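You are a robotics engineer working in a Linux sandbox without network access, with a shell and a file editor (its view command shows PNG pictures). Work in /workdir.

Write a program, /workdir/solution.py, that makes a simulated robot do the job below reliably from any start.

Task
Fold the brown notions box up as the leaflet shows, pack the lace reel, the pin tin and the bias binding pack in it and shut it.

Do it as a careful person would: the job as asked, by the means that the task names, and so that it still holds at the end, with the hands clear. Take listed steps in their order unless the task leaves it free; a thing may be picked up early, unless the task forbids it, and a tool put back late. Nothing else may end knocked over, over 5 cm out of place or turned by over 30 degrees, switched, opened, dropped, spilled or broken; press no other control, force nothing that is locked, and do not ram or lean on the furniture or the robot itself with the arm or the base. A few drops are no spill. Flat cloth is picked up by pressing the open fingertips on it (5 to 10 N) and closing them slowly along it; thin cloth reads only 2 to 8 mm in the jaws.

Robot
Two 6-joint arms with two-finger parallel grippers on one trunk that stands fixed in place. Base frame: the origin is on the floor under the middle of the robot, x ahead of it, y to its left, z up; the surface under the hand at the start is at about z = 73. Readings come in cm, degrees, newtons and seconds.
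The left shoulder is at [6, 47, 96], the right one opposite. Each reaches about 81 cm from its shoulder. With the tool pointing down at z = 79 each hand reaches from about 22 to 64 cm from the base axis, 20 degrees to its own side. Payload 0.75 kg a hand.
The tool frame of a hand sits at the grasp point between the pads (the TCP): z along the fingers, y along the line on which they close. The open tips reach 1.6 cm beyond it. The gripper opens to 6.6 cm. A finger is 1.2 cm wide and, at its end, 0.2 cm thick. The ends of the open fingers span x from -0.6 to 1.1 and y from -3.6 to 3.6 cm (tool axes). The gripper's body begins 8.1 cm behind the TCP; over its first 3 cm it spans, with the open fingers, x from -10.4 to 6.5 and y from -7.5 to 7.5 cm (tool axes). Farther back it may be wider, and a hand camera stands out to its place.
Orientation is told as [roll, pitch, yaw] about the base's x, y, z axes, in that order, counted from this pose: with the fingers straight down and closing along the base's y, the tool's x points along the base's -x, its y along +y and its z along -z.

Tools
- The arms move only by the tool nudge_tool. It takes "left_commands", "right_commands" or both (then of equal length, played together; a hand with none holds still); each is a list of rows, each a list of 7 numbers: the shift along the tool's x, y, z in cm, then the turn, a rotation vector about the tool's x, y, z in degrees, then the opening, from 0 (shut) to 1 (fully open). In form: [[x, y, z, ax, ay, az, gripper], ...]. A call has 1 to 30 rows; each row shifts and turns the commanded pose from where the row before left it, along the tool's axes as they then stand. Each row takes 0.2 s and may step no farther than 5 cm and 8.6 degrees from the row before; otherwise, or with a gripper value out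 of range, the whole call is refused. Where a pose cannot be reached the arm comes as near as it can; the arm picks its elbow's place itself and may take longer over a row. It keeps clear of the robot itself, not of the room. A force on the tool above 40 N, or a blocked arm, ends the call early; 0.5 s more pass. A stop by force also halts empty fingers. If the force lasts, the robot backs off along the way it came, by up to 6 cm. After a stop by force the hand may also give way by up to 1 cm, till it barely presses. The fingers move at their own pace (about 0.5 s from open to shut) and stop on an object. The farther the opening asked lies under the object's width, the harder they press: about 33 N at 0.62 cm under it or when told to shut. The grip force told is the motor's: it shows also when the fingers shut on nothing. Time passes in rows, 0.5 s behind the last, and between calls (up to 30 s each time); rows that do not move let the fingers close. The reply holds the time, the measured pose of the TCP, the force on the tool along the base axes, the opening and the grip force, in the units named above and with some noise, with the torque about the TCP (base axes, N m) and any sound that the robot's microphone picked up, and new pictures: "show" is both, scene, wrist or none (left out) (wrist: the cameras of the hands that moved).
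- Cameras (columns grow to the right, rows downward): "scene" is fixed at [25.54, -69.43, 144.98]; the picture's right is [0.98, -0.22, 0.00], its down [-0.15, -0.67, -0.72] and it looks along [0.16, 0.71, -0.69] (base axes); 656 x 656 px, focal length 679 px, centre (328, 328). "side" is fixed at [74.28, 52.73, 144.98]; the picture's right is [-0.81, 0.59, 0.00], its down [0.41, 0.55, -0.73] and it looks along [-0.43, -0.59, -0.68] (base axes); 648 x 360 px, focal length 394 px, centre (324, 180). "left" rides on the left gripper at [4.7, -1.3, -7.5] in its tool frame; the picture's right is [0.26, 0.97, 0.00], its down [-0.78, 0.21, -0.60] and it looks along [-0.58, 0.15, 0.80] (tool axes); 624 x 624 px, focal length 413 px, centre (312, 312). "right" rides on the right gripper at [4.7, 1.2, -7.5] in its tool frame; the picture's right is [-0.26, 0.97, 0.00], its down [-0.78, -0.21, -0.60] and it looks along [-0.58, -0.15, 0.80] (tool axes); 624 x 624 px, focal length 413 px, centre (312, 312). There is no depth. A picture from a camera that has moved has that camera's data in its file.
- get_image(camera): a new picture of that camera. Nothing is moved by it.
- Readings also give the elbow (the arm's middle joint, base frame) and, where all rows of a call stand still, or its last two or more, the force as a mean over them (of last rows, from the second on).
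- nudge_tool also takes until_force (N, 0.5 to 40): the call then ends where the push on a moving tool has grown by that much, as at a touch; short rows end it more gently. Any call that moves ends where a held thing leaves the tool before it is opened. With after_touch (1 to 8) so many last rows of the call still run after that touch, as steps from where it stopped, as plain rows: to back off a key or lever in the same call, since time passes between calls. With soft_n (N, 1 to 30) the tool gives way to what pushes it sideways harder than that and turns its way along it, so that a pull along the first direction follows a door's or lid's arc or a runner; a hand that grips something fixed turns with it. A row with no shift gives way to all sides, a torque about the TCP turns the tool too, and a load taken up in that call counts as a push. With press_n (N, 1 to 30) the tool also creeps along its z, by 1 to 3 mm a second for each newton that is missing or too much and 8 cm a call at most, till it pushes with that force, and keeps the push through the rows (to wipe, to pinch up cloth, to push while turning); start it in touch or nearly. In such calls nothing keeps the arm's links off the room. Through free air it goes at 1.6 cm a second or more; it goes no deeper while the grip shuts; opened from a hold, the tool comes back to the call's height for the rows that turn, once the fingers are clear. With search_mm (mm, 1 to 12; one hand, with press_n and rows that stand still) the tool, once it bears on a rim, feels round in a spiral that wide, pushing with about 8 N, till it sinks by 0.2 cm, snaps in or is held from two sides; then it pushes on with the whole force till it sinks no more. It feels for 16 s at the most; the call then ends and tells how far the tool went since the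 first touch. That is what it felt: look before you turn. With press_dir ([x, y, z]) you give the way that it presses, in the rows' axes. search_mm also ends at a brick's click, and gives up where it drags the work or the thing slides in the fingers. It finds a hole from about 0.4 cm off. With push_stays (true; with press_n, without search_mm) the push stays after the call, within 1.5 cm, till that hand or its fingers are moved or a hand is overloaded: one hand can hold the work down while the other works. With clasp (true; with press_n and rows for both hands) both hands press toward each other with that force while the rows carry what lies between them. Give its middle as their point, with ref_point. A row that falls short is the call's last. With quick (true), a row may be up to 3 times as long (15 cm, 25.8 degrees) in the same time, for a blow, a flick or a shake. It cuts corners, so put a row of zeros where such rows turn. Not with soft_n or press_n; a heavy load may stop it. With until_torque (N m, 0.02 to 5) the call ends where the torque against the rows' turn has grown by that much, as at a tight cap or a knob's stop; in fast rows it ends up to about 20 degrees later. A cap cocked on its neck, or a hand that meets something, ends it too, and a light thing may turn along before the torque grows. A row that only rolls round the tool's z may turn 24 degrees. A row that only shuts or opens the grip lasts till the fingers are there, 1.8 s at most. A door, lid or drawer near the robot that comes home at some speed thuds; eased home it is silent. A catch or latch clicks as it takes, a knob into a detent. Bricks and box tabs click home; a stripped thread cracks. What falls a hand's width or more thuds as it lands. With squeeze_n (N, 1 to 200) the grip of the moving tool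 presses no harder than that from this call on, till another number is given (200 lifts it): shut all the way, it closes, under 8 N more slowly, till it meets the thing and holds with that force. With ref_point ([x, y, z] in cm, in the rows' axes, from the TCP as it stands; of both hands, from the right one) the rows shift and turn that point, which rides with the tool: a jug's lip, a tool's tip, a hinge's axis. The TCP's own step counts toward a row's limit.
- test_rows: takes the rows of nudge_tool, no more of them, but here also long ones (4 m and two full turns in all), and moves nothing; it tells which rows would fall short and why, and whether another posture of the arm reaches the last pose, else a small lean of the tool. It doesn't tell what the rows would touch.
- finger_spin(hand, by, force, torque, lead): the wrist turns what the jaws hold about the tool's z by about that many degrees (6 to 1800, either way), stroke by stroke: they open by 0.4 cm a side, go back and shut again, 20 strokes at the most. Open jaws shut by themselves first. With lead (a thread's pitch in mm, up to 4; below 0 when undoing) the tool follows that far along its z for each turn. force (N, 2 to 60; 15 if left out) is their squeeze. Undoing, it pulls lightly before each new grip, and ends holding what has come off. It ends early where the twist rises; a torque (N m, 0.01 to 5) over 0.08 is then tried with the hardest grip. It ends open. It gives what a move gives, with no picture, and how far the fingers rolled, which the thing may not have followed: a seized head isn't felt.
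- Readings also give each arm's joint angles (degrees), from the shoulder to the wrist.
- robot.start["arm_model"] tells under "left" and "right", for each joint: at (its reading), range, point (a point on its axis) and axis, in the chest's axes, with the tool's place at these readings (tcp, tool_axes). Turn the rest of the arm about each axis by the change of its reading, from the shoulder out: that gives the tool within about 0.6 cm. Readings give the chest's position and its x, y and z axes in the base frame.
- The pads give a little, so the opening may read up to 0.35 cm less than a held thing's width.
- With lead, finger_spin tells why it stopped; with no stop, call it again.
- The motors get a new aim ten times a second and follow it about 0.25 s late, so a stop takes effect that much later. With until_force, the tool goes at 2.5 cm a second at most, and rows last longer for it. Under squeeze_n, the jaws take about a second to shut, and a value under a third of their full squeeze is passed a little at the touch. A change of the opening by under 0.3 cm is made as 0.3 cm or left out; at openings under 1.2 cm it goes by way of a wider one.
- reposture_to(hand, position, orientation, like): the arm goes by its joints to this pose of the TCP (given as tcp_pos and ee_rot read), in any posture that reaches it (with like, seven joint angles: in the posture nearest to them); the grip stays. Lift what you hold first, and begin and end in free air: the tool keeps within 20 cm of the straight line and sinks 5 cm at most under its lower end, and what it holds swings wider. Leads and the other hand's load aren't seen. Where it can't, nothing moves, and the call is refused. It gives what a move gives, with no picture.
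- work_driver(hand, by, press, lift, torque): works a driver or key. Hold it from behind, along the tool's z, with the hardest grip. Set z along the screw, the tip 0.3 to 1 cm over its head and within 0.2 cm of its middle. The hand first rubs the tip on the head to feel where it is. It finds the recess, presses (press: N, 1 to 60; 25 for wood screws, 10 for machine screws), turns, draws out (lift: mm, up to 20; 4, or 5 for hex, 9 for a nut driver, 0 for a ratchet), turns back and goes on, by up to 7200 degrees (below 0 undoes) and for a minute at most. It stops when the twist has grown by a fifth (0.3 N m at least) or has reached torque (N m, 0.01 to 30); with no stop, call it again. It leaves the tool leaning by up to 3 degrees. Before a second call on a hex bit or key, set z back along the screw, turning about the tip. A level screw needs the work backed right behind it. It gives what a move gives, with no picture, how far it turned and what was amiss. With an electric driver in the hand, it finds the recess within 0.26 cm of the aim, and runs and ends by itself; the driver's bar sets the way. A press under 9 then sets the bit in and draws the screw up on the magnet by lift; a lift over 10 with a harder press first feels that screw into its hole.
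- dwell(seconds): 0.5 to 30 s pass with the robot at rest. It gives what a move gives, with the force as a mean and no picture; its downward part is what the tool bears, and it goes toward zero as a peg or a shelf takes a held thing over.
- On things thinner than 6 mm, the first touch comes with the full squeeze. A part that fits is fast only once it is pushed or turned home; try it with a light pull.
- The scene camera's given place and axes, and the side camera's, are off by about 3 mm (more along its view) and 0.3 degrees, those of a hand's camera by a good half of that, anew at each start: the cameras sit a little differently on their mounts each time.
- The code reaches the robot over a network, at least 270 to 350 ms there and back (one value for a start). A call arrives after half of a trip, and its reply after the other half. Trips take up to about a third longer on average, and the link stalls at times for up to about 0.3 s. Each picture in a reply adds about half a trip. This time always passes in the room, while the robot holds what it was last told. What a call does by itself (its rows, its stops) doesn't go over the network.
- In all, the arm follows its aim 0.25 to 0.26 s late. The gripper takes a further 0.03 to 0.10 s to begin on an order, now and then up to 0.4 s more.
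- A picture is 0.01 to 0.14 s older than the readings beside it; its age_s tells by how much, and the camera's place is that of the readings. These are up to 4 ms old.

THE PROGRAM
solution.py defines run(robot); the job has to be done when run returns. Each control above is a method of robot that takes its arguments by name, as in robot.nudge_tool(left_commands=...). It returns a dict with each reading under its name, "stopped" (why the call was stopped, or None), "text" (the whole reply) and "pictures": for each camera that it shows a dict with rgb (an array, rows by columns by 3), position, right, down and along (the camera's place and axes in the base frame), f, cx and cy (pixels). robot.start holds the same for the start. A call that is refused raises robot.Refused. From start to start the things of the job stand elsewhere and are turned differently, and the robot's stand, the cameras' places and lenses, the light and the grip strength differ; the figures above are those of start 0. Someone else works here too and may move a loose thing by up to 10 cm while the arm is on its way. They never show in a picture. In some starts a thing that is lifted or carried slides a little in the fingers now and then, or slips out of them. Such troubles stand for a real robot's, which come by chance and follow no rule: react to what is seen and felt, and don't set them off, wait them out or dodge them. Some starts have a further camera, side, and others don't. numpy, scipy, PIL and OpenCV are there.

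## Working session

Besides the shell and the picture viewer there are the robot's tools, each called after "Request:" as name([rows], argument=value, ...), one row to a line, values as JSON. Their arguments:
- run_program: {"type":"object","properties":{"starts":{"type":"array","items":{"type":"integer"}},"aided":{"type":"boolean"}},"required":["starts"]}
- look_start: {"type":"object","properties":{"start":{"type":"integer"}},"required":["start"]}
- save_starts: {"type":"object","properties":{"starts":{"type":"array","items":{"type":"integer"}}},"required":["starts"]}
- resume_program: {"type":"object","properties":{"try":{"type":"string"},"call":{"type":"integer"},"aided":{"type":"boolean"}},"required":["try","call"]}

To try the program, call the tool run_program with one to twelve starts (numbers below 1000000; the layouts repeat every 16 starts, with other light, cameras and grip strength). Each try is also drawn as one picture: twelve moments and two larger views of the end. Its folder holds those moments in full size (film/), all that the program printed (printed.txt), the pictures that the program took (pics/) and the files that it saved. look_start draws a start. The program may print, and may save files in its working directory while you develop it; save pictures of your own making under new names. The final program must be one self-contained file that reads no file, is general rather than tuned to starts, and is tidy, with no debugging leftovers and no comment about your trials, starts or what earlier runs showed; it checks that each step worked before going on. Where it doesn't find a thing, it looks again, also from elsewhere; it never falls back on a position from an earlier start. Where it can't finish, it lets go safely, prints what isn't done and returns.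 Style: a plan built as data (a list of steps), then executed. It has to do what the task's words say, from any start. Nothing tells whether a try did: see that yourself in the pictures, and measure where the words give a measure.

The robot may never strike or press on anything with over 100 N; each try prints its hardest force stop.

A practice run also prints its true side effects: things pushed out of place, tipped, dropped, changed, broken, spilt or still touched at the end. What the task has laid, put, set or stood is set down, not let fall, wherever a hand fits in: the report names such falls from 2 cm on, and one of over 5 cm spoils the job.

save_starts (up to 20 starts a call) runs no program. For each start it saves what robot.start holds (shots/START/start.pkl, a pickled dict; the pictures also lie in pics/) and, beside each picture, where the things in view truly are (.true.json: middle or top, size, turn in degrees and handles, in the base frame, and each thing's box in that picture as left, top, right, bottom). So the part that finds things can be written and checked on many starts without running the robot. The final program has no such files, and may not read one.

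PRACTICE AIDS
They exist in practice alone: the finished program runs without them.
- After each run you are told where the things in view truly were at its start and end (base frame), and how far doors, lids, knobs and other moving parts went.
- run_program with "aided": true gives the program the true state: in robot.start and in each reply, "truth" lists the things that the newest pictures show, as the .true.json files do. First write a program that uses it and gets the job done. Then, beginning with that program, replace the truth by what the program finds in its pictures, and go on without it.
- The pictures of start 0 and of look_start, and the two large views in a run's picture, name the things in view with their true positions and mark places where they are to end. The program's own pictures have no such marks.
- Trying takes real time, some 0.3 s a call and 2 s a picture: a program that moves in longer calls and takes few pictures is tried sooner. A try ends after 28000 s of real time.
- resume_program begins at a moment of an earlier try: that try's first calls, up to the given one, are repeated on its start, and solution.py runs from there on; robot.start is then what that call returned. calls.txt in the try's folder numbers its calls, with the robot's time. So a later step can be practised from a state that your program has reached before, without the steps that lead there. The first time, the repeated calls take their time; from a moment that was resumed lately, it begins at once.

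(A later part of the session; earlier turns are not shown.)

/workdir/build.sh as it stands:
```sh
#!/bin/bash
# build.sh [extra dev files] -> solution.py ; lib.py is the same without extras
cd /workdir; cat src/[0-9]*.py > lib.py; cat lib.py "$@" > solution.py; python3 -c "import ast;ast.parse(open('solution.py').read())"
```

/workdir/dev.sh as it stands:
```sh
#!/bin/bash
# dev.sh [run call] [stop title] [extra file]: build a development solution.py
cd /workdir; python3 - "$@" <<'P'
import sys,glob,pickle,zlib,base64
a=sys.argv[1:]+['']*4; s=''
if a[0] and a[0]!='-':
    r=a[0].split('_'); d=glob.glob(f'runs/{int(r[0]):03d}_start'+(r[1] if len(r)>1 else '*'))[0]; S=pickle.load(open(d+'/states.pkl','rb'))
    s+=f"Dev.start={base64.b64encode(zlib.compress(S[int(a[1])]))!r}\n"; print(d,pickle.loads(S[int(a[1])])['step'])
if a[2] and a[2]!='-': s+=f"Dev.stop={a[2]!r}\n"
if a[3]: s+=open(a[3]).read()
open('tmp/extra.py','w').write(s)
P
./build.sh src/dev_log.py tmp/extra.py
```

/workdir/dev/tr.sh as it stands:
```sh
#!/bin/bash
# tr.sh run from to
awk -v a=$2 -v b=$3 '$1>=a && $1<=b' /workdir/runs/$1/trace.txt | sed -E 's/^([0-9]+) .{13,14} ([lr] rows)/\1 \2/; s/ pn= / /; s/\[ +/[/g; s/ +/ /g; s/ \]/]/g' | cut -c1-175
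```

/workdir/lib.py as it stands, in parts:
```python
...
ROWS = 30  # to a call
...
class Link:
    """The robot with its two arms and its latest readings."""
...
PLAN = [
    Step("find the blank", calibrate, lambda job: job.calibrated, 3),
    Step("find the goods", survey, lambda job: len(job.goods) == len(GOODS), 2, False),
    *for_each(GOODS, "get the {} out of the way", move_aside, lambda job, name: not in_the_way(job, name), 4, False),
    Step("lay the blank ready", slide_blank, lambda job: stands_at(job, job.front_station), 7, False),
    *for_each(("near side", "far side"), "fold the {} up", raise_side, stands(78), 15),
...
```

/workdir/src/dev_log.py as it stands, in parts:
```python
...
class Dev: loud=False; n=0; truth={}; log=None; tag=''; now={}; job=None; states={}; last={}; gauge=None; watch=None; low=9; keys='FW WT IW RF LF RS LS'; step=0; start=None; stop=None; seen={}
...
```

View /workdir/runs/113_start10/film.png

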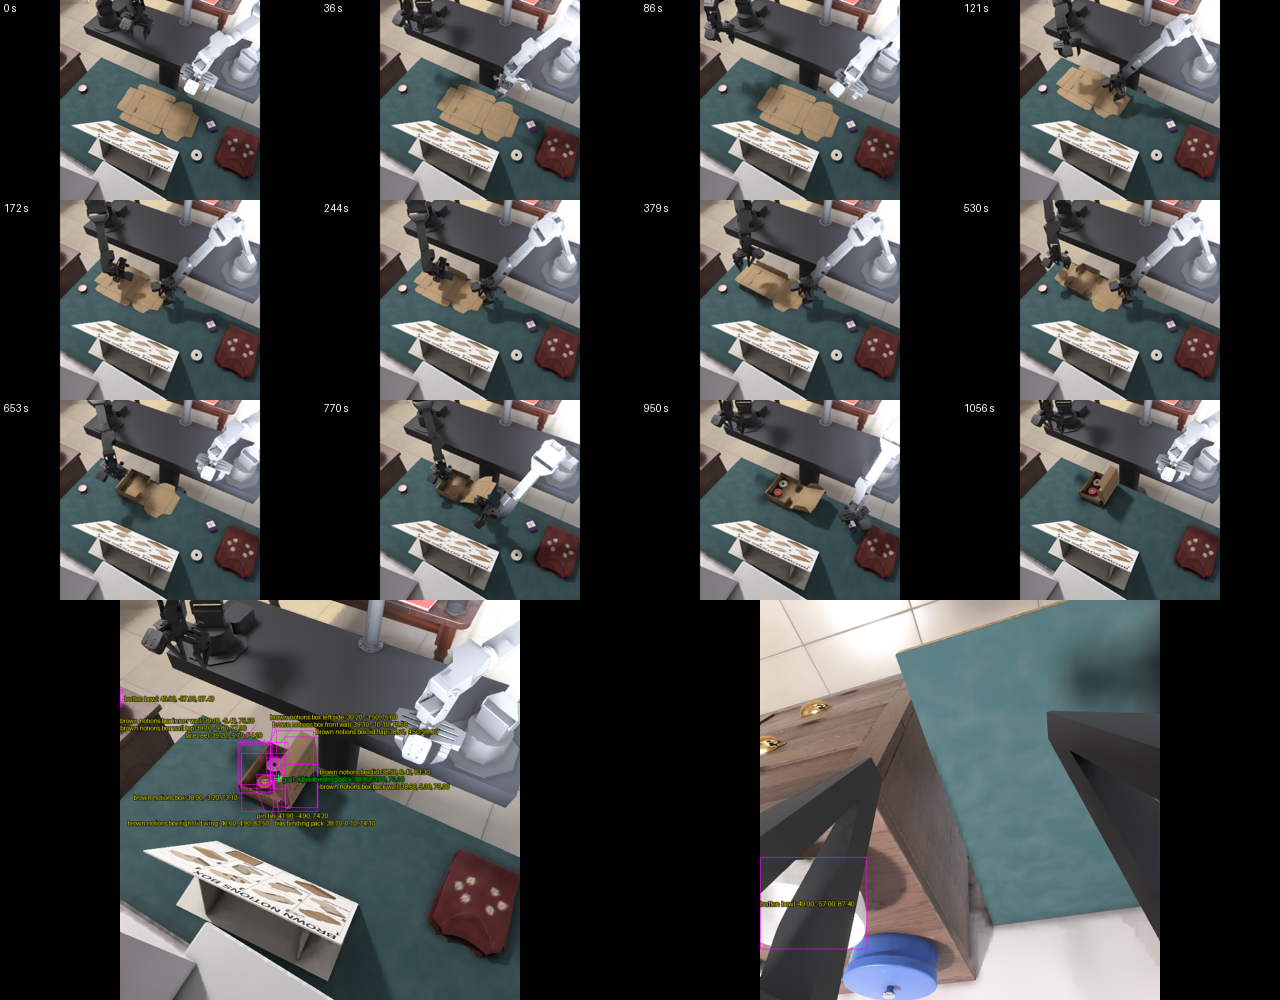

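```bash
cd /workdir && dev/tr.sh 113_start10 444 469; ls runs/113_start10/pics | tail -5; for s in 3 8 12 6 1 4 5; do echo == $s; grep -E "shut the lid|stopped|: [a-z]" runs/113_start$s/log.txt | cut -c1-170; done
```

```text
444 shut the lid r rows=8 tip=[38.35 -5.39 78.86] off=[0.24 0.26 0.31] rot=[1. -0.1 -0.3] F=[0. 1. 22.] w=3.91 g=0.1 
445 shut the lid l rows=13 tip=[38.58 26.7 80.91] off=[0.17 0.09 -0.22] rot=[0.2 0.1 0.3] F=[3. 0. 2.] w=1.52 g=0.0 
446 shut the lid l rows=22 tip=[38.02 5.15 81.47] off=[-0.18 0.08 -0.06] rot=[-0.1 0.2 -0.] F=[-5. 7. 6.] w=6.6 g=0.0 
447 shut the lid l rows=7 tip=[37.95 3.66 79.9] off=[-0.22 0.13 -0.12] rot=[0.1 1.2 0.8] F=[-9. 13. 19.] w=6.55 g=0.0 
448 shut the lid r rows=9 tip=[38.14 -12.81 79.45] off=[0.1 -0.14 -0.09] rot=[-0.1 -0.2 0.] F=[5. 3. -8.] w=3.91 g=0.1 
449 shut the lid l rows=1 tip=[37.96 3.5 79.73] off=[-0.21 0.07 -0.11] rot=[-0. 0.9 0.8] F=[-8. 13. 22.] w=6.53 g=0.0 
450 shut the lid r rows=1 tip=[38.06 -13.72 80.91] off=[0.03 -0.05 -0.11] rot=[-0.2 -0.3 0.1] F=[6. 4. -7.] w=3.91 g=0.0 
451 shut the lid r rows=30 tip=[36.25 -12.91 79.01] off=[-1.6 -0.44 -1.05] rot=[4. 5.7 10.7] F=[-5. -5. 2.] w=0.09 g=0.0 
452 shut the lid r rows=3 tip=[37.91 -12.68 79.66] off=[-0.12 -0.1 -0.38] rot=[-0.1 0.4 -0.1] F=[-2. -2. -2.] w=0.09 g=0.0 
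453 shut the lid r rows=5 tip=[38.02 -9.71 80.1] off=[-0.05 0.06 0.05] rot=[0. -0.1 0.1] F=[-8. -8. 1.] w=0.09 g=0.0 
454 shut the lid l rows=14 tip=[38.19 3.22 79.51] off=[0.02 0.12 0.45] rot=[-0.4 0.5 0.2] F=[-12. 23. 25.] w=6.49 g=0.1 
454 shut the lid r rows=14 tip=[38.79 -6.31 78.72] off=[0.68 -0.49 0.18] rot=[-0.3 -0.5 -0.5] F=[10. -1. -6.] w=0.0 g=0.0 
455 shut the lid l rows=4 tip=[38.36 2.91 79.55] off=[0.18 -0.14 0.62] rot=[-1. 0.1 0.] F=[-9. 16. 24.] w=6.58 g=0.1 
455 shut the lid r rows=4 tip=[38.13 -10.82 79.] off=[0.08 -0. -0.15] rot=[-0.1 0.1 -0.2] F=[7. 5. -6.] w=0.09 g=0.0 
456 shut the lid l rows=4 tip=[38.5 2.5 79.39] off=[0.33 -0.32 1.43] rot=[-4.8 0.1 -0.2] F=[10. -15. -2.] w=6.6 g=0.0 stopped in row 4 (left hand): the force 
457 shut the lid r rows=2 tip=[38.34 -10.66 79.91] off=[0.27 0.13 0.75] rot=[0.8 -0.6 -0.1] F=[8. 5. -5.] w=0.09 g=0.0 
458 shut the lid l rows=8 tip=[38.76 2.3 84.08] off=[0.22 -0.31 1.69] rot=[-1.5 -1. 0.1] F=[0. 0. -7.] w=6.6 g=0.1 
459 shut the lid l rows=5 tip=[38.66 2.52 93.7] off=[0.12 -0.09 1.7] rot=[-1.5 -1.1 -0.1] F=[-0. 0. -5.] w=6.6 g=0.2 
460 shut the lid l rows=0 tip=[38.52 2.59 92.14] off=[0.01 -0.05 0.14] rot=[-0.2 0.1 0.2] F=[2. -3. 4.] w=6.6 g=0.2 
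461 shut the lid r rows=3 tip=[38.33 -12.26 82.33] off=[0.27 0.19 0.67] rot=[1.1 -1.1 -0.2] F=[7. 6. -6.] w=0.09 g=0.1 
462 shut the lid r rows=5 tip=[38.1 -12.6 92.65] off=[0.04 -0.13 0.64] rot=[0.5 -0.8 -0.1] F=[0. -0. -6.] w=0.09 g=0.0 
463 shut the lid r rows=0 tip=[37.94 -12.55 91.94] off=[-0.1 -0.07 -0.06] rot=[-0.1 0.1 0.1] F=[-4. -3. 3.] w=0.09 g=0.0 
464 shut the lid l rows=12 tip=[30.14 32.92 97.54] off=[0.14 -0.08 0.14] rot=[-0.1 -0.2 -0.1] F=[7. -4. 2.] w=6.6 g=0.1 
465 shut the lid r rows=7 tip=[30.08 -32.86 97.47] off=[0.08 0.13 0.07] rot=[0.3 -0.2 0.2] F=[6. 4. -0.] w=6.58 g=0.0 
466 shut the lid r rows=18 tip=[38.06 -14.32 90.75] off=[0.03 -0.02 -0.02] rot=[-0.1 -0.1 -0.1] F=[2. 1. 4.] w=6.58 g=0.1 
523_right.png
524_scene.json
524_scene.png
525_side.json
525_side.png
== 3
   #152 stopped in row 2 (right hand): the force on the tool passed its limit at 40 N (the readings are from after the
fold the far side up: stopped in row 2 (right hand): the force on the tool passed its limit at 40 N (the readings are from after the stop); the commanded pose is now the 
   #287 heard: click, click
436:shut the lid #462 t=1027 [38.4  0.2  0.9] [0.1 0.3 1.9] BW=88/28! LID=92/93 FL=87/87
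== 8
   #280 heard: click, click
pack the pin tin: the pin tin is not properly in the hand
458:shut the lid #484 t=1072 [38.5  0.  -1.2] [-0.2 -0.1 -0.2] BW=89/90 LID=93/92 FL=87/88
== 12
   #121 stopped in row 4 (left hand): the force on the tool passed its limit at 43 N (the readings are from after the 
fold the near side up: stopped in row 4 (left hand): the force on the tool passed its limit at 43 N (the readings are from after the stop); the commanded pose is now the 
roll the inner wall over: the inner wall does not close
   #316 heard: click, click
   #332 stopped in row 5 (left hand): the force on the tool passed its limit at 40 N (the readings are from after the 
set the far back ear square: stopped in row 5 (left hand): the force on the tool passed its limit at 40 N (the readings are from after the stop); the commanded pose is no
468:shut the lid #494 t=1078 [37.5 -0.7  0.4] [-0.  -0.   2.4] BW=92/26! LID=86/92! FL=87/87
== 6
   #88 stopped in row 8 (right hand): the force on the tool passed its limit at 44 N (the readings are from after the
lay the blank ready: stopped in row 8 (right hand): the force on the tool passed its limit at 44 N (the readings are from after the stop); the commanded pose is now the m
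   #99 stopped in row 8 (right hand): the force on the tool passed its limit at 43 N (the readings are from after the
lay the blank ready: stopped in row 8 (right hand): the force on the tool passed its limit at 43 N (the readings are from after the stop); the commanded pose is now the m
   #303 heard: click, click
443:shut the lid #470 t=1019 [ 38.    0.1 179.6] [-0.1 -0.4 -0.4] BW=89/26! LID=93/94 FL=87/86
== 1
   #248 heard: click, click
382:shut the lid #413 t=916 [38.  -0.3 -0.3] [-0.5  0.2 -0.3] BW=88/87 LID=93/93 FL=87/86
== 4
   #295 heard: click, click
437:shut the lid #463 t=1018 [38.2  0.   0.5] [ 0.  -0.6 -0.5] RS=93/89 BW=88/28! LID=87/92! FL=87/88
== 5
roll the inner wall over: the inner wall does not close
   #327 heard: click, click
489:shut the lid #515 t=1167 [37.2 -0.5  0.6] [ 0.  -0.1  0.6] BW=90/29! LID=92/93 FL=87/86
```

```bash
cd /workdir && cat src/30_vision.py
```

```text
# ---------------------------------------------------------------------------------- pictures

Camera = namedtuple("Camera", "position axes")
Edges = namedtuple("Edges", "index side pixel normal weight")
DIRECTIONS = 16
FINGER_HULL = [(x, y, TIP - depth) for depth, low, high, back in ((0, -0.5, 0.85, 0.3), (6.7, -2.9, 2.9, 3.0))
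               for x in (low, high) for y in (-0.1, back)]


class View:
    """A picture with its camera. For a hand camera the pose follows the arm's calibration."""

    def __init__(self, picture, arm=None):
        self.rgb = np.asarray(picture["rgb"])
        self.focal = picture["f"]
        self.centre = np.array([picture["cx"], picture["cy"]]) - 0.5
        axes = np.column_stack([picture["right"], picture["down"], picture["along"]])
        self.given = Camera(np.array(picture["position"], float), Rotation.from_matrix(axes).as_matrix())
        self.arm = arm
        if arm:
            self.joints, self.width = arm.joints(), arm.width
            self.tool = arm.forward(self.joints)

    def mount(self, shift):
        """A hand camera in the tool's frame."""
        position, axes = self.tool
        return Camera(axes.T @ (self.given.position - position) + shift, axes.T @ self.given.axes)

    def camera(self, errors=None):
        if not self.arm:
            return self.given
        errors = self.arm.errors if errors is None else errors
        position, axes = self.arm.forward(self.joints + errors[:6])
        mount, turned = self.mount(self.arm.camera_shift), axes @ turn(errors[6:])
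        return Camera(position + TIP * axes[:, 2] + turned @ (mount.position - TIP * UP), turned @ mount.axes)

    @cached_property
    def fingers(self):
        """The part of the picture that the hand's own fingers cover."""
        mask = np.zeros(self.rgb.shape[:2], np.uint8)
        for side in (-1, 1) if self.arm else ():
            corners = (np.array(FINGER_HULL) + [0, self.width / 2, 0]) * [1, side, 1]
            pixels = self.project(corners, self.mount(self.arm.camera_shift))
            cv2.fillConvexPoly(mask, cv2.convexHull(np.int32(pixels)), 1)
        return cv2.dilate(mask, np.ones((9, 9), np.uint8))

    def project(self, points, camera):
        local = (points - camera.position) @ camera.axes
        return local[..., :2] / np.maximum(local[..., 2:], 0.3) * self.focal + self.centre

    def cells(self, pixels):
        """The rows and columns of pixels."""
        height, width = self.rgb.shape[:2]
        column = np.clip(np.rint(pixels[..., 0]), 0, width - 1).astype(int)
        row = np.clip(np.rint(pixels[..., 1]), 0, height - 1).astype(int)
        return row, column

    def shows(self, cells):
        """Which cells lie in the picture and clear of the fingers."""
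        (row, column), (height, width) = cells, self.rgb.shape[:2]
        return (column > 3) & (row > 3) & (column < width - 4) & (row < height - 4) & (self.fingers[cells] == 0)

    @cached_property
    def colours(self):
        """Masks for the colours of the table, the card and the three goods."""
        r, g, b = np.moveaxis(cv2.GaussianBlur(self.rgb.astype(np.float32), (0, 0), 1.0), 2, 0)
        table = (g - r > 0.06 * (g + r) + 1) & (g > 0.72 * b)
        glare = np.minimum(np.minimum(r, g), b) > 215
        return {"table": table,
                "card": ((r - b > 0.05 * (r + b) + 2) & (g > 0.62 * r) & (g > b)) | (glare & ~table),
                "red": (r > 1.35 * g + 8) & (r > 1.2 * b) & (b > 0.75 * g),
                "purple": (b > 1.2 * g + 6) & (r > 1.03 * g),
                "pale": ~table & (np.minimum(np.minimum(r, g), b) > 0.7 * np.maximum(r, b)) & (r > 85)}

    @cached_property
    def contours(self):
        """Edge pixels with their normals, each once for either sense."""
        image = cv2.GaussianBlur(np.sqrt(self.rgb.astype(np.float32)) * 16, (0, 0), 1.1)
        dx, dy = cv2.Sobel(image, cv2.CV_32F, 1, 0), cv2.Sobel(image, cv2.CV_32F, 0, 1)
        strongest = np.argmax(dx * dx + dy * dy, 2)[..., None]
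        dx, dy = (np.take_along_axis(d, strongest, 2)[..., 0] for d in (dx, dy))
        found = cv2.Canny(dx.astype(np.int16), dy.astype(np.int16), 18, 36, L2gradient=True)
        row, column = np.nonzero(found)
        normal = np.c_[dx[row, column], dy[row, column]]
        normal /= np.linalg.norm(normal, axis=1)[:, None]
        return np.tile(np.c_[column, row], (2, 1)).astype(float), np.vstack([normal, -normal])

    def outlines(self, mask):
        """The edges that have the given mask on their inner side."""
        pixel, normal = self.contours
        keep = mask[self.cells(pixel - 3 * normal)] & self.shows(self.cells(pixel))
        return Outlines(pixel[keep], normal[keep], mask.shape)

    @cached_property
    def card(self):
        return self.outlines(self.colours["card"])

    @cached_property
    def things(self):
        return self.outlines(~self.colours["table"])

    @cached_property
    def dark(self):
        """The edges that are darker on their inner side."""
        (pixel, normal), light = self.contours, cv2.GaussianBlur(self.rgb, (0, 0), 1.0).max(2).astype(int)
        keep = light[self.cells(pixel - 3 * normal)] + 8 < light[self.cells(pixel + 3 * normal)]
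        return Outlines(pixel[keep], normal[keep], light.shape)

    def sample(self, colour, points):
        """Which points in the room show this colour, and which of them are in view at all."""
        cells = self.cells(self.project(points, self.camera()))
        shown = self.shows(cells)
        return self.colours[colour][cells] & shown, shown


class Outlines:
    """Directed edges of a picture, ready to be searched."""

    def __init__(self, pixel, normal, shape):
        self.pixel, self.normal, self.shape = pixel, normal, shape

    @staticmethod
    def direction(normal):
        return atan(normal[..., 1], normal[..., 0]) * DIRECTIONS / 360

    @cached_property
    def distances(self):
        """For each direction, how far every pixel is from an edge that faces this way."""
        maps = []
        for number in range(DIRECTIONS):
            near = np.abs(wrap((self.direction(self.normal) - number) * 360 / DIRECTIONS)) < 22
            blank = np.ones(self.shape, np.uint8)
            blank[tuple(self.pixel[near].astype(int).T[::-1])] = 0
            maps.append(cv2.distanceTransform(blank, cv2.DIST_L2, 3).clip(0, 250).astype(np.uint8))
        return np.array(maps)

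    def distance(self, cells, normal):
        return self.distances[(np.rint(self.direction(normal)).astype(int) % DIRECTIONS, *cells)].astype(np.float32)

    def nearest(self, pixel, normal, gate):
        """The edge pixels that match the given ones, and which of those have a match."""
        if not len(self.pixel) or not len(pixel):
            return pixel, np.zeros(len(pixel), bool)
        scale = 2 * gate
        tree = cKDTree(np.c_[self.pixel, scale * self.normal])
        distance, index = tree.query(np.c_[pixel, scale * normal], distance_upper_bound=1.2 * gate)
        return self.pixel[np.minimum(index, len(self.pixel) - 1)], np.isfinite(distance)


# ---------------------------------------------------------------------------------- seeing the box

def panel_frames(box):
    frames = [box.frame(name) for name in PANELS]
    return np.array([axes for axes, _ in frames]), np.array([origin for _, origin in frames])


def edge_points(box, index, side):
    """Where edge samples are in the room, on the panel's inner (side 1) or outer (side -1) face."""
    axes, origin = (part[EDGE_PANEL[index]] for part in panel_frames(box))
    return origin + np.einsum("nij,nj->ni", axes, EDGE_POINT[index] + SKIN * side[:, None] * UP)


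def hidden(box, points, owner, eye):
    """Which points lie behind another panel, seen from the eye."""
    covered = np.zeros(len(points), bool)
    for number, (name, panel) in enumerate(PANELS.items()):
        axes, origin = box.frame(name)
        start, ends = (eye - origin) @ axes, (points - origin) @ axes
        through = np.nonzero((ends[:, 2] * np.sign(start[2]) < -0.05) & (owner != number) & ~covered)[0]
        hit = start[:2] + (ends[through, :2] - start[:2]) * (start[2] / (start[2] - ends[through, 2:]))
        sides = np.roll(panel.outline, -1, 0) - panel.outline
        offset = hit[:, None] - panel.outline
        covered[through] = (sides[:, 0] * offset[..., 1] - sides[:, 1] * offset[..., 0] > 0).all(1)
    return covered


def box_edges(box, view, camera, crop=True):
    """The edges of the box that a view should show."""
    folded = np.array([abs(angle) > 40 for angle in box.angles.values()])
    index = np.nonzero((EDGE_CREASE == 0) | folded[EDGE_CREASE])[0]
    axes = panel_frames(box)[0][EDGE_PANEL[index]]
    face, outward = axes[:, :, 2], np.einsum("nij,nj->ni", axes, EDGE_NORMAL[index])
    sight = camera.position - edge_points(box, index, np.zeros(len(index)))
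    sight /= np.linalg.norm(sight, axis=1)[:, None]
    facing, free = (sight * face).sum(1), EDGE_CREASE[index] == 0
    side = np.where(facing > 0, 1.0, -1.0)
    rim = free & ((sight * outward).sum(1) > 0.45)
    index, side, face, outward = (np.concatenate([a, b[rim]]) for a, b in (
        (index, index), (side, -side), (face, face), (outward, outward)))
    weight = np.r_[np.where(free & ~rim, 1.0, 0.4), np.ones(rim.sum())]
    points = edge_points(box, index, side)
    pixel = view.project(points, camera)
    tangent = view.project(points + 0.05 * np.cross(face, outward), camera) - pixel
    length = np.linalg.norm(tangent, axis=1) + 1e-9
    away = view.project(points + 0.05 * (outward + 0.3 * side[:, None] * face), camera) - pixel
    away[:len(rim)] = (view.project(points + 0.05 * outward, camera) - pixel)[:len(rim)]
    normal = tangent[:, ::-1] * [1, -1] / length[:, None]
    normal *= np.where((normal * away).sum(1) < 0, -1, 1)[:, None]
    keep = ~hidden(box, points, EDGE_PANEL[index], camera.position)
    if crop:
        keep &= view.shows(view.cells(pixel)) & (length > 0.06)
    return Edges(index[keep], side[keep], pixel[keep], normal[keep], weight[keep])


def agreement(view, pixel, normal, weight, blur):
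    """How well model edges lie on the card's edges in a view: the gain and the weight that counted."""
    cells, inner = view.cells(pixel), view.cells(pixel - 4 * normal)
    counted = weight * view.shows(cells) * (view.colours["card"][inner] | view.colours["table"][inner])
    return (counted * np.exp(-0.5 * (view.card.distance(cells, normal) / blur) ** 2)).sum(-1), counted.sum(-1)


def box_agreement(box, views, names=NAMES, blur=2.5):
    total = np.zeros(2)
    for view in views:
        edges = box_edges(box, view, view.camera())
        chosen = np.isin(EDGE_PANEL[edges.index], [NAMES.index(name) for name in names])
        total += agreement(view, edges.pixel[chosen], edges.normal[chosen], edges.weight[chosen], blur)
    return total


def search_place(box, views, places, blur):
    """The best of many places for the box as it is folded. The blur is in cm."""
    score = np.zeros(len(places))
    for view in views:
        camera = view.camera()
        edges = box_edges(box, view, camera, crop=False)
        chosen = np.nonzero(edges.weight == 1)[0]
        chosen = chosen[::len(chosen) // 110 + 1]
        index, side = edges.index[chosen], edges.side[chosen]
        home = box.moved((0, 0, 0))
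        points = edge_points(home, index, side)
        outward = np.einsum("nij,nj->ni", panel_frames(home)[0][EDGE_PANEL[index]], EDGE_NORMAL[index])
        tangent = np.cross(panel_frames(home)[0][EDGE_PANEL[index], :, 2] * side[:, None], outward)
        scale = view.focal / np.linalg.norm(box.point("floor", 0, 0) - camera.position)
        for yaw in np.unique(places[:, 2]):
            rows = np.nonzero(places[:, 2] == yaw)[0]
            spot = points @ turn(UP * yaw).T + (places[rows] * [1, 1, 0])[:, None]
            pixel = view.project(spot, camera)
            step = view.project(spot + 0.05 * tangent @ turn(UP * yaw).T, camera) - pixel
            normal = step[..., ::-1] * [-1, 1] / (np.linalg.norm(step, axis=-1, keepdims=True) + 1e-9)
            gain, counted = agreement(view, pixel, normal, 1.0, blur * scale)
            score[rows] += gain - 0.4 * counted
    return box.moved(places[np.argmax(score)])


def register(views, state, spread, gates, first=0.0):
    """Fit parameters so that the box's edges meet those of the views.

    state maps the parameters to the box and the views' cameras; spread says how far from zero each
    is expected to be. The gates are the pixel distances within which edges are paired, round by round.
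    """
    values = np.zeros(len(spread)) + first
    for gate in gates:
        box, cameras = state(values)
        pairs = []
        for view, camera in zip(views, cameras):
            edges = box_edges(box, view, camera)
            target, paired = view.card.nearest(edges.pixel, edges.normal, gate)
            pairs.append(Edges(*(part[paired] for part in edges._replace(pixel=target))))

        def misfit(trial):
            box, cameras = state(trial)
            return np.concatenate([
                ((view.project(edge_points(box, pair.index, pair.side), camera) - pair.pixel) * pair.normal).sum(1)
                for view, camera, pair in zip(views, cameras, pairs)])

        error = misfit(values)
        slope = np.array([misfit(values + 0.01 * step) - error for step in np.diag(spread)]).T / 0.01
        weight = np.concatenate([pair.weight for pair in pairs]) / (1 + (3 * error / gate) ** 2) / (1 + gate)
        curvature = slope.T @ (weight[:, None] * slope) + np.eye(len(spread))
        values -= spread * np.linalg.solve(curvature, slope.T @ (weight * error) + values / spread)
    return values


def search_angle(box, views, name, low, high):
    """The box with the angle of one crease that suits the views best."""
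    def score(angle):
        gain, counted = box_agreement(box.bent({name: angle}), views, blur=4.0)
        return gain - 0.4 * counted - 0.02 * abs(angle - box[name])

    return box.bent({name: max(np.arange(low, high + 1, 3.0), key=score)})


def fit_box(box, views, shift=0.5, bend=1.5, loose=(), gates=(14, 10, 7, 5, 4, 3, 3)):
    """Refine the place of the box and its angles; the loose creases may change more than the rest."""
    cameras = [view.camera() for view in views]
    names = [name for name in NAMES[1:] if name in loose or box[name]] if bend else []

    def state(values):
        return Box(box.place + values[:3], box.angles | {
            name: box[name] + value for name, value in zip(names, values[3:])}), cameras

    spread = np.r_[shift, shift, 3 * shift, [8.0 if name in loose else bend for name in names]]
    return state(register(views, state, spread, gates))[0]


def find_blank(views):
    """Search the whole table for the flat blank."""
    places = grid(np.arange(28, 60, 1.5), np.arange(-30, 30, 1.5), np.arange(-90, 270, 6.0))
    box = search_place(Box((42, 0, 0)), views, places, 1.3)
    return fit_box(box, views, shift=2.0)
```

```bash
cd /workdir && ls runs/113_start10/pics | tail -12; for s in 3 8 12 6 1 4 5; do echo == $s; grep "shut the lid" runs/113_start$s/trace.txt | grep -E "rows=14|rows=13|rows=15" -A4 | tail -7 | cut -c1-150; done; cat sheet.py | head -30
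```

```text
491_left.json
491_left.png
494_left.json
494_left.png
497_right.json
497_right.png
523_right.json
523_right.png
524_scene.json
524_scene.png
525_side.json
525_side.png
== 3
457 shut the lid l rows=6 pn= tip=[38.47  3.32 83.82] off=[ 0.01  0.1  -0.28] rot=[0.1 0.2 0.1] F=[ 1. -1. -7.] w=6.55 g=0.0  
--
461 shut the lid r rows=15 pn= tip=[ 38.48 -14.03  90.57] off=[ 0.03  0.02 -0.2 ] rot=[-0.3 -0.3 -0.1] F=[0. 0. 4.] w=6.59 g=0.2  
463 shut the lid l rows=8 pn= tip=[ 29.78  32.89 100.19] off=[-0.22 -0.11 -0.21] rot=[-0.1  0.3  0. ] F=[ 2. -1. -5.] w=6.55 g=0.1  
464 shut the lid r rows=8 pn= tip=[ 38.32 -15.35  93.12] off=[-0.11 -0.04 -0.37] rot=[-0.2 -0.   0.2] F=[ 2.  2. -6.] w=6.59 g=0.0  
465 shut the lid l rows=2 pn= tip=[29.84 32.87 97.31] off=[-0.16 -0.12 -0.09] rot=[-0.1  0.1 -0.1] F=[ 0. -1.  4.] w=6.55 g=0.0  
466 shut the lid r rows=17 pn= tip=[ 30.01 -32.85  97.32] off=[ 0.    0.15 -0.08] rot=[-0.  -0.1  0.1] F=[ 7.  5. -0.] w=6.59 g=0.0  
== 8
479 shut the lid l rows=6 pn= tip=[38.45  3.28 83.88] off=[-0.01  0.02 -0.22] rot=[ 0.2  0.2 -0.1] F=[ 1. -1. -6.] w=6.59 g=0.1  
--
483 shut the lid r rows=15 pn= tip=[ 38.27 -13.95  90.88] off=[0.02 0.06 0.12] rot=[-0.1  0.   0.1] F=[2. 0. 3.] w=6.56 g=0.0  
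485 shut the lid l rows=8 pn= tip=[ 29.89  32.99 100.42] off=[-0.1  -0.01  0.02] rot=[-0.   0.1 -0.3] F=[ 1. -0. -4.] w=6.59 g=0.1  
486 shut the lid r rows=8 pn= tip=[ 38.18 -15.34  93.41] off=[-0.06 -0.06 -0.08] rot=[-0.2 -0.  -0.1] F=[ 1.  2. -6.] w=6.56 g=0.1  
487 shut the lid l rows=2 pn= tip=[30.04 32.94 97.54] off=[ 0.04 -0.05  0.14] rot=[-0.2 -0.  -0.2] F=[ 1. -1.  5.] w=6.59 g=0.0  
488 shut the lid r rows=17 pn= tip=[ 30.1  -33.03  97.42] off=[ 0.1  -0.04  0.02] rot=[ 0.2 -0.   0.1] F=[6. 3. 1.] w=6.56 g=0.0  
== 12
489 shut the lid l rows=6 pn= tip=[37.39  2.63 83.76] off=[-0.13  0.01 -0.34] rot=[ 0.4  0.4 -0. ] F=[ 0. -3. -6.] w=6.6 g=0.0  
--
493 shut the lid r rows=15 pn= tip=[ 37.21 -14.76  90.83] off=[ 0.02 -0.1   0.07] rot=[-0.2  0.   0.4] F=[1. 1. 4.] w=6.56 g=0.2  
495 shut the lid l rows=8 pn= tip=[ 29.84  32.95 100.22] off=[-0.15 -0.05 -0.18] rot=[ 0.1  0.4 -0.2] F=[ 2. -1. -5.] w=6.6 g=0.1  
496 shut the lid r rows=8 pn= tip=[ 37.13 -16.05  93.49] off=[-0.04 -0.12  0.01] rot=[-0.4  0.2  0.1] F=[ 4.  2. -4.] w=6.56 g=0.2  
497 shut the lid l rows=2 pn= tip=[30.01 32.89 97.38] off=[ 0.02 -0.12 -0.02] rot=[0.1 0.2 0.1] F=[ 1. -1.  4.] w=6.6 g=0.0  
498 shut the lid r rows=17 pn= tip=[ 30.17 -32.91  97.52] off=[0.17 0.09 0.12] rot=[ 0.1 -0.2  0.4] F=[7. 4. 2.] w=6.56 g=0.1  
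== 6
465 shut the lid r rows=6 pn= tip=[37.87 -3.22 83.9 ] off=[-0.02 -0.18 -0.2 ] rot=[-0.4  0.2  0.1] F=[ 1.  2. -6.] w=6.59 g=0.2  
--
469 shut the lid l rows=15 pn= tip=[38.   14.19 90.7 ] off=[-0.15 -0.05 -0.07] rot=[ 0.2 -0.3 -0. ] F=[ 2. -0.  4.] w=6.59 g=0.2  
471 shut the lid l rows=8 pn= tip=[37.87 15.54 93.2 ] off=[-0.28  0.02 -0.28] rot=[ 0.6  0.1 -0.2] F=[ 1. -2. -6.] w=6.59 g=0.0  
472 shut the lid r rows=8 pn= tip=[ 29.87 -33.1  100.28] off=[-0.12 -0.1  -0.12] rot=[-0.   0.5 -0.1] F=[ 0. -1. -6.] w=6.59 g=0.0  
473 shut the lid l rows=17 pn= tip=[29.87 32.94 97.37] off=[-0.13 -0.06 -0.03] rot=[ 0.1 -0.2 -0. ] F=[ 8. -5.  2.] w=6.59 g=0.1  
474 shut the lid r rows=2 pn= tip=[ 30.06 -33.    97.46] off=[ 0.07 -0.01  0.06] rot=[ 0.2  0.1 -0. ] F=[0. 0. 5.] w=6.59 g=0.0  
== 1
407 shut the lid r rows=15 pn= tip=[ 38.05 -14.57  90.81] off=[-0.08 -0.    0.04] rot=[ 0.1 -0.2 -0.1] F=[1. 1. 3.] w=6.59 g=0.0  
411 shut the lid r rows=2 pn= tip=[ 38.02 -14.7   91.84] off=[-0.1  -0.12 -0.15] rot=[-0.4  0.2 -0. ] F=[ 2.  1. -6.] w=6.59 g=0.1  
412 shut the lid r rows=5 pn= tip=[ 33.76 -19.7   96.43] off=[ 0.04  0.01 -0.05] rot=[-0.4  0.1 -0. ] F=[ 7.  6. -1.] w=6.59 g=0.1  
414 shut the lid l rows=8 pn= tip=[ 29.92  33.12 100.24] off=[-0.08  0.13 -0.16] rot=[-0.   0.   0.3] F=[-0. -1. -6.] w=6.59 g=0.0  
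415 shut the lid r rows=8 pn= tip=[ 33.73 -21.09  98.99] off=[ 0.   -0.12 -0.21] rot=[-0.4  0.2  0.2] F=[ 1.  1. -5.] w=6.59 g=0.1  
--
417 shut the lid r rows=13 pn= tip=[ 29.96 -32.97  97.4 ] off=[-0.04  0.03 -0.  ] rot=[-0.  -0.   0.1] F=[7. 4. 0.] w=6.59 g=0.1  
== 4
458 shut the lid l rows=6 pn= tip=[38.19  3.16 83.92] off=[-0.14  0.17 -0.18] rot=[ 0.2  0.4 -0.2] F=[ 1. -1. -5.] w=6.6 g=0.2  
--
462 shut the lid r rows=15 pn= tip=[ 38.81 -14.29  90.8 ] off=[ 0.13 -0.01  0.03] rot=[-0.2 -0.1  0.3] F=[1. 1. 4.] w=6.6 g=0.1  
464 shut the lid l rows=8 pn= tip=[ 29.8   33.16 100.32] off=[-0.19  0.16 -0.08] rot=[-0.1  0.2  0.2] F=[ 0. -1. -5.] w=6.6 g=0.1  
465 shut the lid r rows=8 pn= tip=[ 38.72 -15.54  93.26] off=[ 0.01  0.01 -0.23] rot=[-0.5  0.1 -0. ] F=[ 1.  2. -5.] w=6.6 g=0.1  
466 shut the lid l rows=2 pn= tip=[29.94 33.1  97.44] off=[-0.05  0.1   0.04] rot=[-0.2  0.1  0.1] F=[ 0. -1.  4.] w=6.6 g=0.2  
467 shut the lid r rows=17 pn= tip=[ 30.09 -33.01  97.28] off=[ 0.09 -0.01 -0.12] rot=[ 0.1 -0.   0.2] F=[ 7.  5. -1.] w=6.6 g=0.0  
== 5
510 shut the lid l rows=6 pn= tip=[37.25  3.05 84.09] off=[-0.09  0.24 -0.01] rot=[ 0.1  0.1 -0. ] F=[ 0. -1. -5.] w=6.6 g=0.1  
--
514 shut the lid r rows=15 pn= tip=[ 37.12 -14.57  90.89] off=[-0.07 -0.12  0.13] rot=[-0.4 -0.3  0.1] F=[1. 2. 4.] w=6.6 g=0.0  
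516 shut the lid l rows=8 pn= tip=[ 29.9   33.17 100.42] off=[-0.09  0.17  0.02] rot=[0.1 0.3 0.1] F=[ 0. -1. -6.] w=6.6 g=0.0  
517 shut the lid r rows=8 pn= tip=[ 37.05 -15.83  93.36] off=[-0.13 -0.11 -0.13] rot=[-0.4  0.  -0. ] F=[ 0.  1. -6.] w=6.6 g=0.0  
518 shut the lid l rows=2 pn= tip=[29.98 33.09 97.56] off=[-0.02  0.09  0.16] rot=[-0.1  0.1  0. ] F=[ 2. -0.  4.] w=6.6 g=0.1  
519 shut the lid r rows=17 pn= tip=[ 30.02 -32.85  97.55] off=[0.02 0.14 0.15] rot=[ 0.3 -0.1  0.2] F=[7. 5. 1.] w=6.6 g=0.2  
import sys,glob,cv2,numpy as np
from PIL import Image
# sheet.py run pattern cols size [from to]
run,pat,cols,sz=sys.argv[1],sys.argv[2],int(sys.argv[3]),int(sys.argv[4])
d=glob.glob(f'/workdir/runs/{int(run):03d}_*')[0] if run.isdigit() else run
fs=sorted(f for p in pat.split(',') for f in glob.glob(f'{d}/pics/*{p}*.png'))
if len(sys.argv)>5: fs=[f for f in fs if int(sys.argv[5])<=int(f.split('/')[-1].split('_')[0])<=int(sys.argv[6])]
ims=[]
for f in fs:
    a=np.array(Image.open(f).convert('RGB')); k=sz/max(a.shape[:2]); a=cv2.resize(a,None,fx=k,fy=k,interpolation=cv2.INTER_AREA)
    o=np.zeros((sz,sz,3),np.uint8); o[:a.shape[0],:a.shape[1]]=a[:sz,:sz]; cv2.putText(o,f.split('/')[-1][:-4],(3,14),0,.5,(255,255,0),1); ims.append(o)
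while len(ims)%cols: ims.append(ims[0]*0)
Image.fromarray(np.vstack([np.hstack(ims[i:i+cols]) for i in range(0,len(ims),cols)])).save('/workdir/tmp/s.png')
```

```bash
cd /workdir && for s in 3 8 12 6 1 4 5; do echo == $s; grep "shut the lid" runs/113_start$s/trace.txt | grep -B1 -A5 -E "^[0-9]+ shut the lid . rows=(1[3-6]) .*w=(6.[3-6]|0.0)" | awk '{a[$1]++; b[NR]=$0; c[NR]=$1} END{for(i=1;i<=NR;i++) if(a[c[i]]>=2 || (i>1 && a[c[i-1]]>=2)) print b[i]}' | grep -v "^--" | cut -c1-140 | head -5; done; python3 - <<'E'
from PIL import Image
import numpy as np
ims=[Image.open(f'/workdir/runs/113_start10/pics/{n}.png').convert('RGB').resize((600,600)) if 'side' not in n else Image.open(f'/workdir/runs/113_start10/pics/{n}.png').convert('RGB').crop((144,0,504,360)).resize((600,600)) for n in ('497_right','523_right','524_scene','525_side')]
o=Image.new('RGB',(1200,1200))
for i,im in enumerate(ims): o.paste(im,(600*(i%2),600*(i//2)))
o.save('/workdir/tmp/s.png')
E
```

```text
== 3
453 shut the lid r rows=5 pn= tip=[38.43 -9.7  80.25] off=[-0.01 -0.07 -0.15] rot=[ 0.1 -0.   0.2] F=[-6. -8.  2.] w=0.0 g=0.1  
454 shut the lid l rows=15 pn= tip=[38.29  3.24 79.03] off=[-0.18 -0.13 -0.03] rot=[-0.2  0.2  0.5] F=[-7. 12. 20.] w=6.51 g=0.0  
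454 shut the lid r rows=15 pn= tip=[37.84 -5.05 78.29] off=[-0.59  0.51 -0.26] rot=[-0.2  0.   0.8] F=[ 10.   6. -10.] w=0.0 g=0.2  
455 shut the lid l rows=4 pn= tip=[38.28  3.19 78.88] off=[-0.19 -0.16 -0.05] rot=[0.  0.3 0.5] F=[-6.  9. 20.] w=6.51 g=0.1  
455 shut the lid r rows=4 pn= tip=[ 38.39 -10.48  78.82] off=[-0.06  0.08 -0.32] rot=[-0.2  0.  -0.2] F=[ 7.  5. -6.] w=0.0 g=0.1  
== 8
475 shut the lid r rows=5 pn= tip=[38.31 -9.46 79.79] off=[ 0.01 -0.07 -0.09] rot=[-0.   0.2 -0. ] F=[-6. -8.  1.] w=0.0 g=0.0  
476 shut the lid l rows=14 pn= tip=[38.23  3.06 79.01] off=[-0.22 -0.34 -0.05] rot=[-0.2  0.7  0.5] F=[-8. 12. 19.] w=6.56 g=0.1  
476 shut the lid r rows=14 pn= tip=[37.72 -5.13 78.22] off=[-0.62  0.4  -0.32] rot=[-0.3  0.2  0.7] F=[  9.   5. -12.] w=0.0 g=0.1  
477 shut the lid l rows=4 pn= tip=[38.24  3.03 78.87] off=[-0.21 -0.34 -0.06] rot=[-0.3  0.6  0.5] F=[-6.  9. 19.] w=6.56 g=0.1  
477 shut the lid r rows=4 pn= tip=[ 38.28 -10.45  79.11] off=[-0.01  0.07 -0.04] rot=[ 0.1  0.  -0. ] F=[ 8.  6. -6.] w=0.0 g=0.0  
== 12
485 shut the lid r rows=5 pn= tip=[ 37.3  -10.22  80.09] off=[ 0.03 -0.06 -0.03] rot=[-0.4  0.2  0.1] F=[-9. -8.  1.] w=0.08 g=0.1  
486 shut the lid l rows=14 pn= tip=[37.44  2.69 79.05] off=[-0.08 -0.07 -0.01] rot=[-0.1  0.5  0.9] F=[-6. 14. 22.] w=6.52 g=0.1  
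486 shut the lid r rows=14 pn= tip=[36.86 -5.84 78.4 ] off=[-0.48  0.34 -0.14] rot=[-0.5  0.2  0.6] F=[ 10.   5. -10.] w=0.0 g=0.0  
487 shut the lid l rows=4 pn= tip=[37.44  2.62 78.95] off=[-0.08 -0.1   0.02] rot=[-0.1  0.5  0.9] F=[-5.  9. 22.] w=6.56 g=0.0  
487 shut the lid r rows=4 pn= tip=[ 37.34 -11.1   79.27] off=[0.08 0.07 0.12] rot=[-0.1 -0.1 -0. ] F=[ 7.  6. -7.] w=0.08 g=0.0  
== 6
462 shut the lid l rows=15 pn= tip=[37.34  5.38 78.11] off=[-0.67 -0.38 -0.43] rot=[ 0.5 -0.  -0.5] F=[ 12.  -6. -11.] w=0.0 g=0.1  
462 shut the lid r rows=15 pn= tip=[37.74 -3.07 79.1 ] off=[-0.15  0.11  0.04] rot=[ 0.2  0.3 -0.4] F=[ -7. -13.  21.] w=6.54 g=0.1  
463 shut the lid l rows=4 pn= tip=[38.11 10.78 78.91] off=[ 0.02  0.03 -0.24] rot=[ 0.2 -0.2  0.1] F=[ 8. -7. -7.] w=0.02 g=0.0  
463 shut the lid r rows=4 pn= tip=[37.73 -3.02 78.97] off=[-0.16  0.12  0.04] rot=[ 0.3  0.5 -0.4] F=[-6. -9. 21.] w=6.54 g=0.0  
464 shut the lid r rows=4 pn= tip=[37.75 -3.03 78.04] off=[-0.15 -0.01  0.08] rot=[-0.   0.1 -0.5] F=[-6. -8. 21.] w=6.59 g=0.0  
== 1
399 shut the lid r rows=5 pn= tip=[ 38.01 -10.13  80.11] off=[-0.09 -0.04 -0.04] rot=[-0.3  0.2  0.4] F=[-7. -8.  1.] w=0.0 g=0.1  
400 shut the lid l rows=14 pn= tip=[37.9   2.84 78.92] off=[-0.14 -0.   -0.15] rot=[-0.2  0.5  0.6] F=[-5. 11. 19.] w=6.54 g=0.1  
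400 shut the lid r rows=14 pn= tip=[37.42 -5.58 78.38] off=[-0.65  0.52 -0.17] rot=[-0.3 -0.   0.9] F=[  9.   5. -10.] w=0.0 g=0.1  
401 shut the lid l rows=4 pn= tip=[37.91  2.81 78.77] off=[-0.13  0.   -0.16] rot=[-0.1  0.3  0.7] F=[-5.  9. 19.] w=6.54 g=0.1  
401 shut the lid r rows=4 pn= tip=[ 38.1  -11.13  78.97] off=[-0.01 -0.05 -0.19] rot=[ 0. -0. -0.] F=[ 8.  6. -8.] w=0.0 g=0.1  
== 4
455 shut the lid l rows=15 pn= tip=[38.09  3.01 79.04] off=[-0.25 -0.12 -0.03] rot=[-0.4  0.3  0.4] F=[-6. 11. 19.] w=6.57 g=0.1  
455 shut the lid r rows=15 pn= tip=[37.9  -5.19 78.58] off=[-0.61  0.6   0.03] rot=[ 0.1 -0.1  0.9] F=[ 7.  5. -8.] w=0.0 g=25.6  
456 shut the lid l rows=4 pn= tip=[38.08  2.97 78.9 ] off=[-0.25 -0.13 -0.03] rot=[-0.3  0.5  0.2] F=[-6.  9. 20.] w=6.53 g=0.1  
456 shut the lid r rows=4 pn= tip=[ 38.72 -10.91  79.02] off=[ 0.1  -0.12 -0.13] rot=[0.1 0.1 0. ] F=[ 8.  6. -7.] w=0.0 g=25.8  
457 shut the lid l rows=4 pn= tip=[38.08  2.9  77.93] off=[-0.25 -0.08 -0.03] rot=[-0.2  0.3  0.3] F=[-5.  7. 19.] w=6.6 g=0.0  
== 5
506 shut the lid r rows=5 pn= tip=[ 37.   -10.03  80.1 ] off=[-0.22 -0.03 -0.14] rot=[-0.2  0.2  0.1] F=[-7. -9.  2.] w=0.0 g=21.6  
507 shut the lid l rows=15 pn= tip=[37.13  2.98 79.09] off=[-0.2   0.01  0.02] rot=[-0.2  0.4  0.4] F=[-5. 11. 20.] w=6.54 g=0.1  
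507 shut the lid r rows=15 pn= tip=[36.81 -5.53 78.63] off=[-0.45  0.43  0.08] rot=[-0.2 -0.1  0.7] F=[  9.   6. -10.] w=0.0 g=21.0  
508 shut the lid l rows=4 pn= tip=[37.13  2.91 78.93] off=[-0.2  -0.02  0.  ] rot=[-0.1  0.3  0.3] F=[-6.  8. 21.] w=6.57 g=0.1  
508 shut the lid r rows=4 pn= tip=[ 37.22 -10.98  79.  ] off=[ 0.   -0.01 -0.14] rot=[-0.2  0.1 -0.1] F=[ 7.  6. -5.] w=0.0 g=21.7  
```

View /workdir/tmp/s.png

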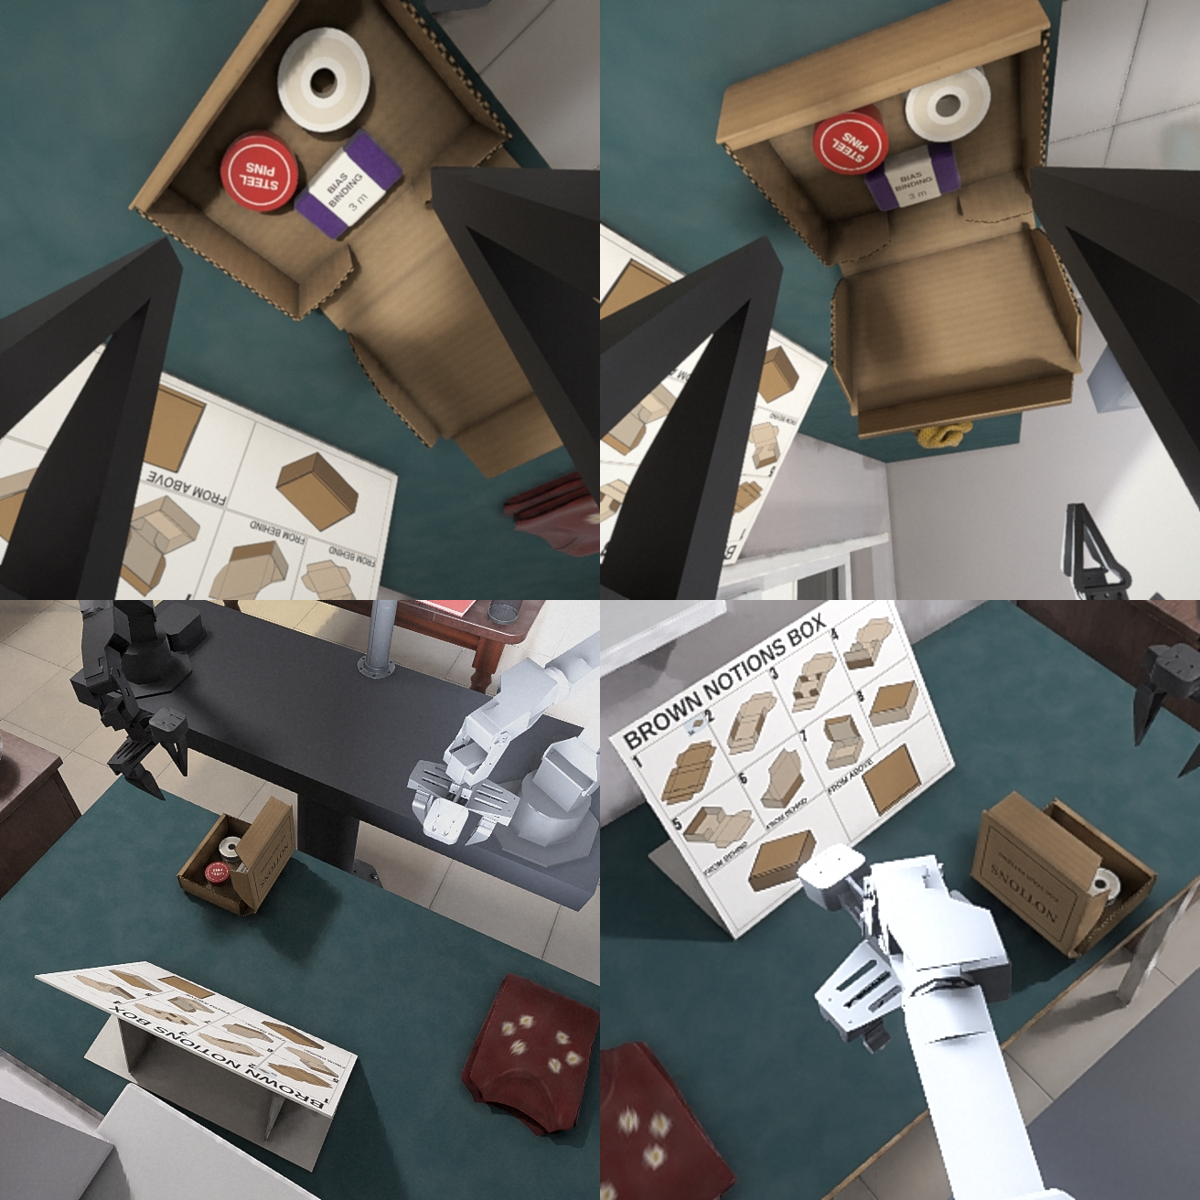

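```bash
cd /workdir && cat > tmp/x1.py <<'E'
Dev.loud=True
_mv=Link.move
def mv(self,ways,**k):
    global ROWS
    if len(ways)==2: ROWS=2; Dev.watch='shut'; Dev.low=20; Dev.keys='BW LID FL LW RW LS RS WT'
    try: return _mv(self,ways,**k)
    finally: ROWS=30; Dev.watch=None
Link.move=mv
PLAN[-1]=PLAN[-1]._replace(tries=1)
_t=tuck_flap
def tuck_flap(job):
    _t(job); raise Stop
E
./dev.sh 113_10 436 - tmp/x1.py
```

```text
runs/113_start10 shut the lid
```

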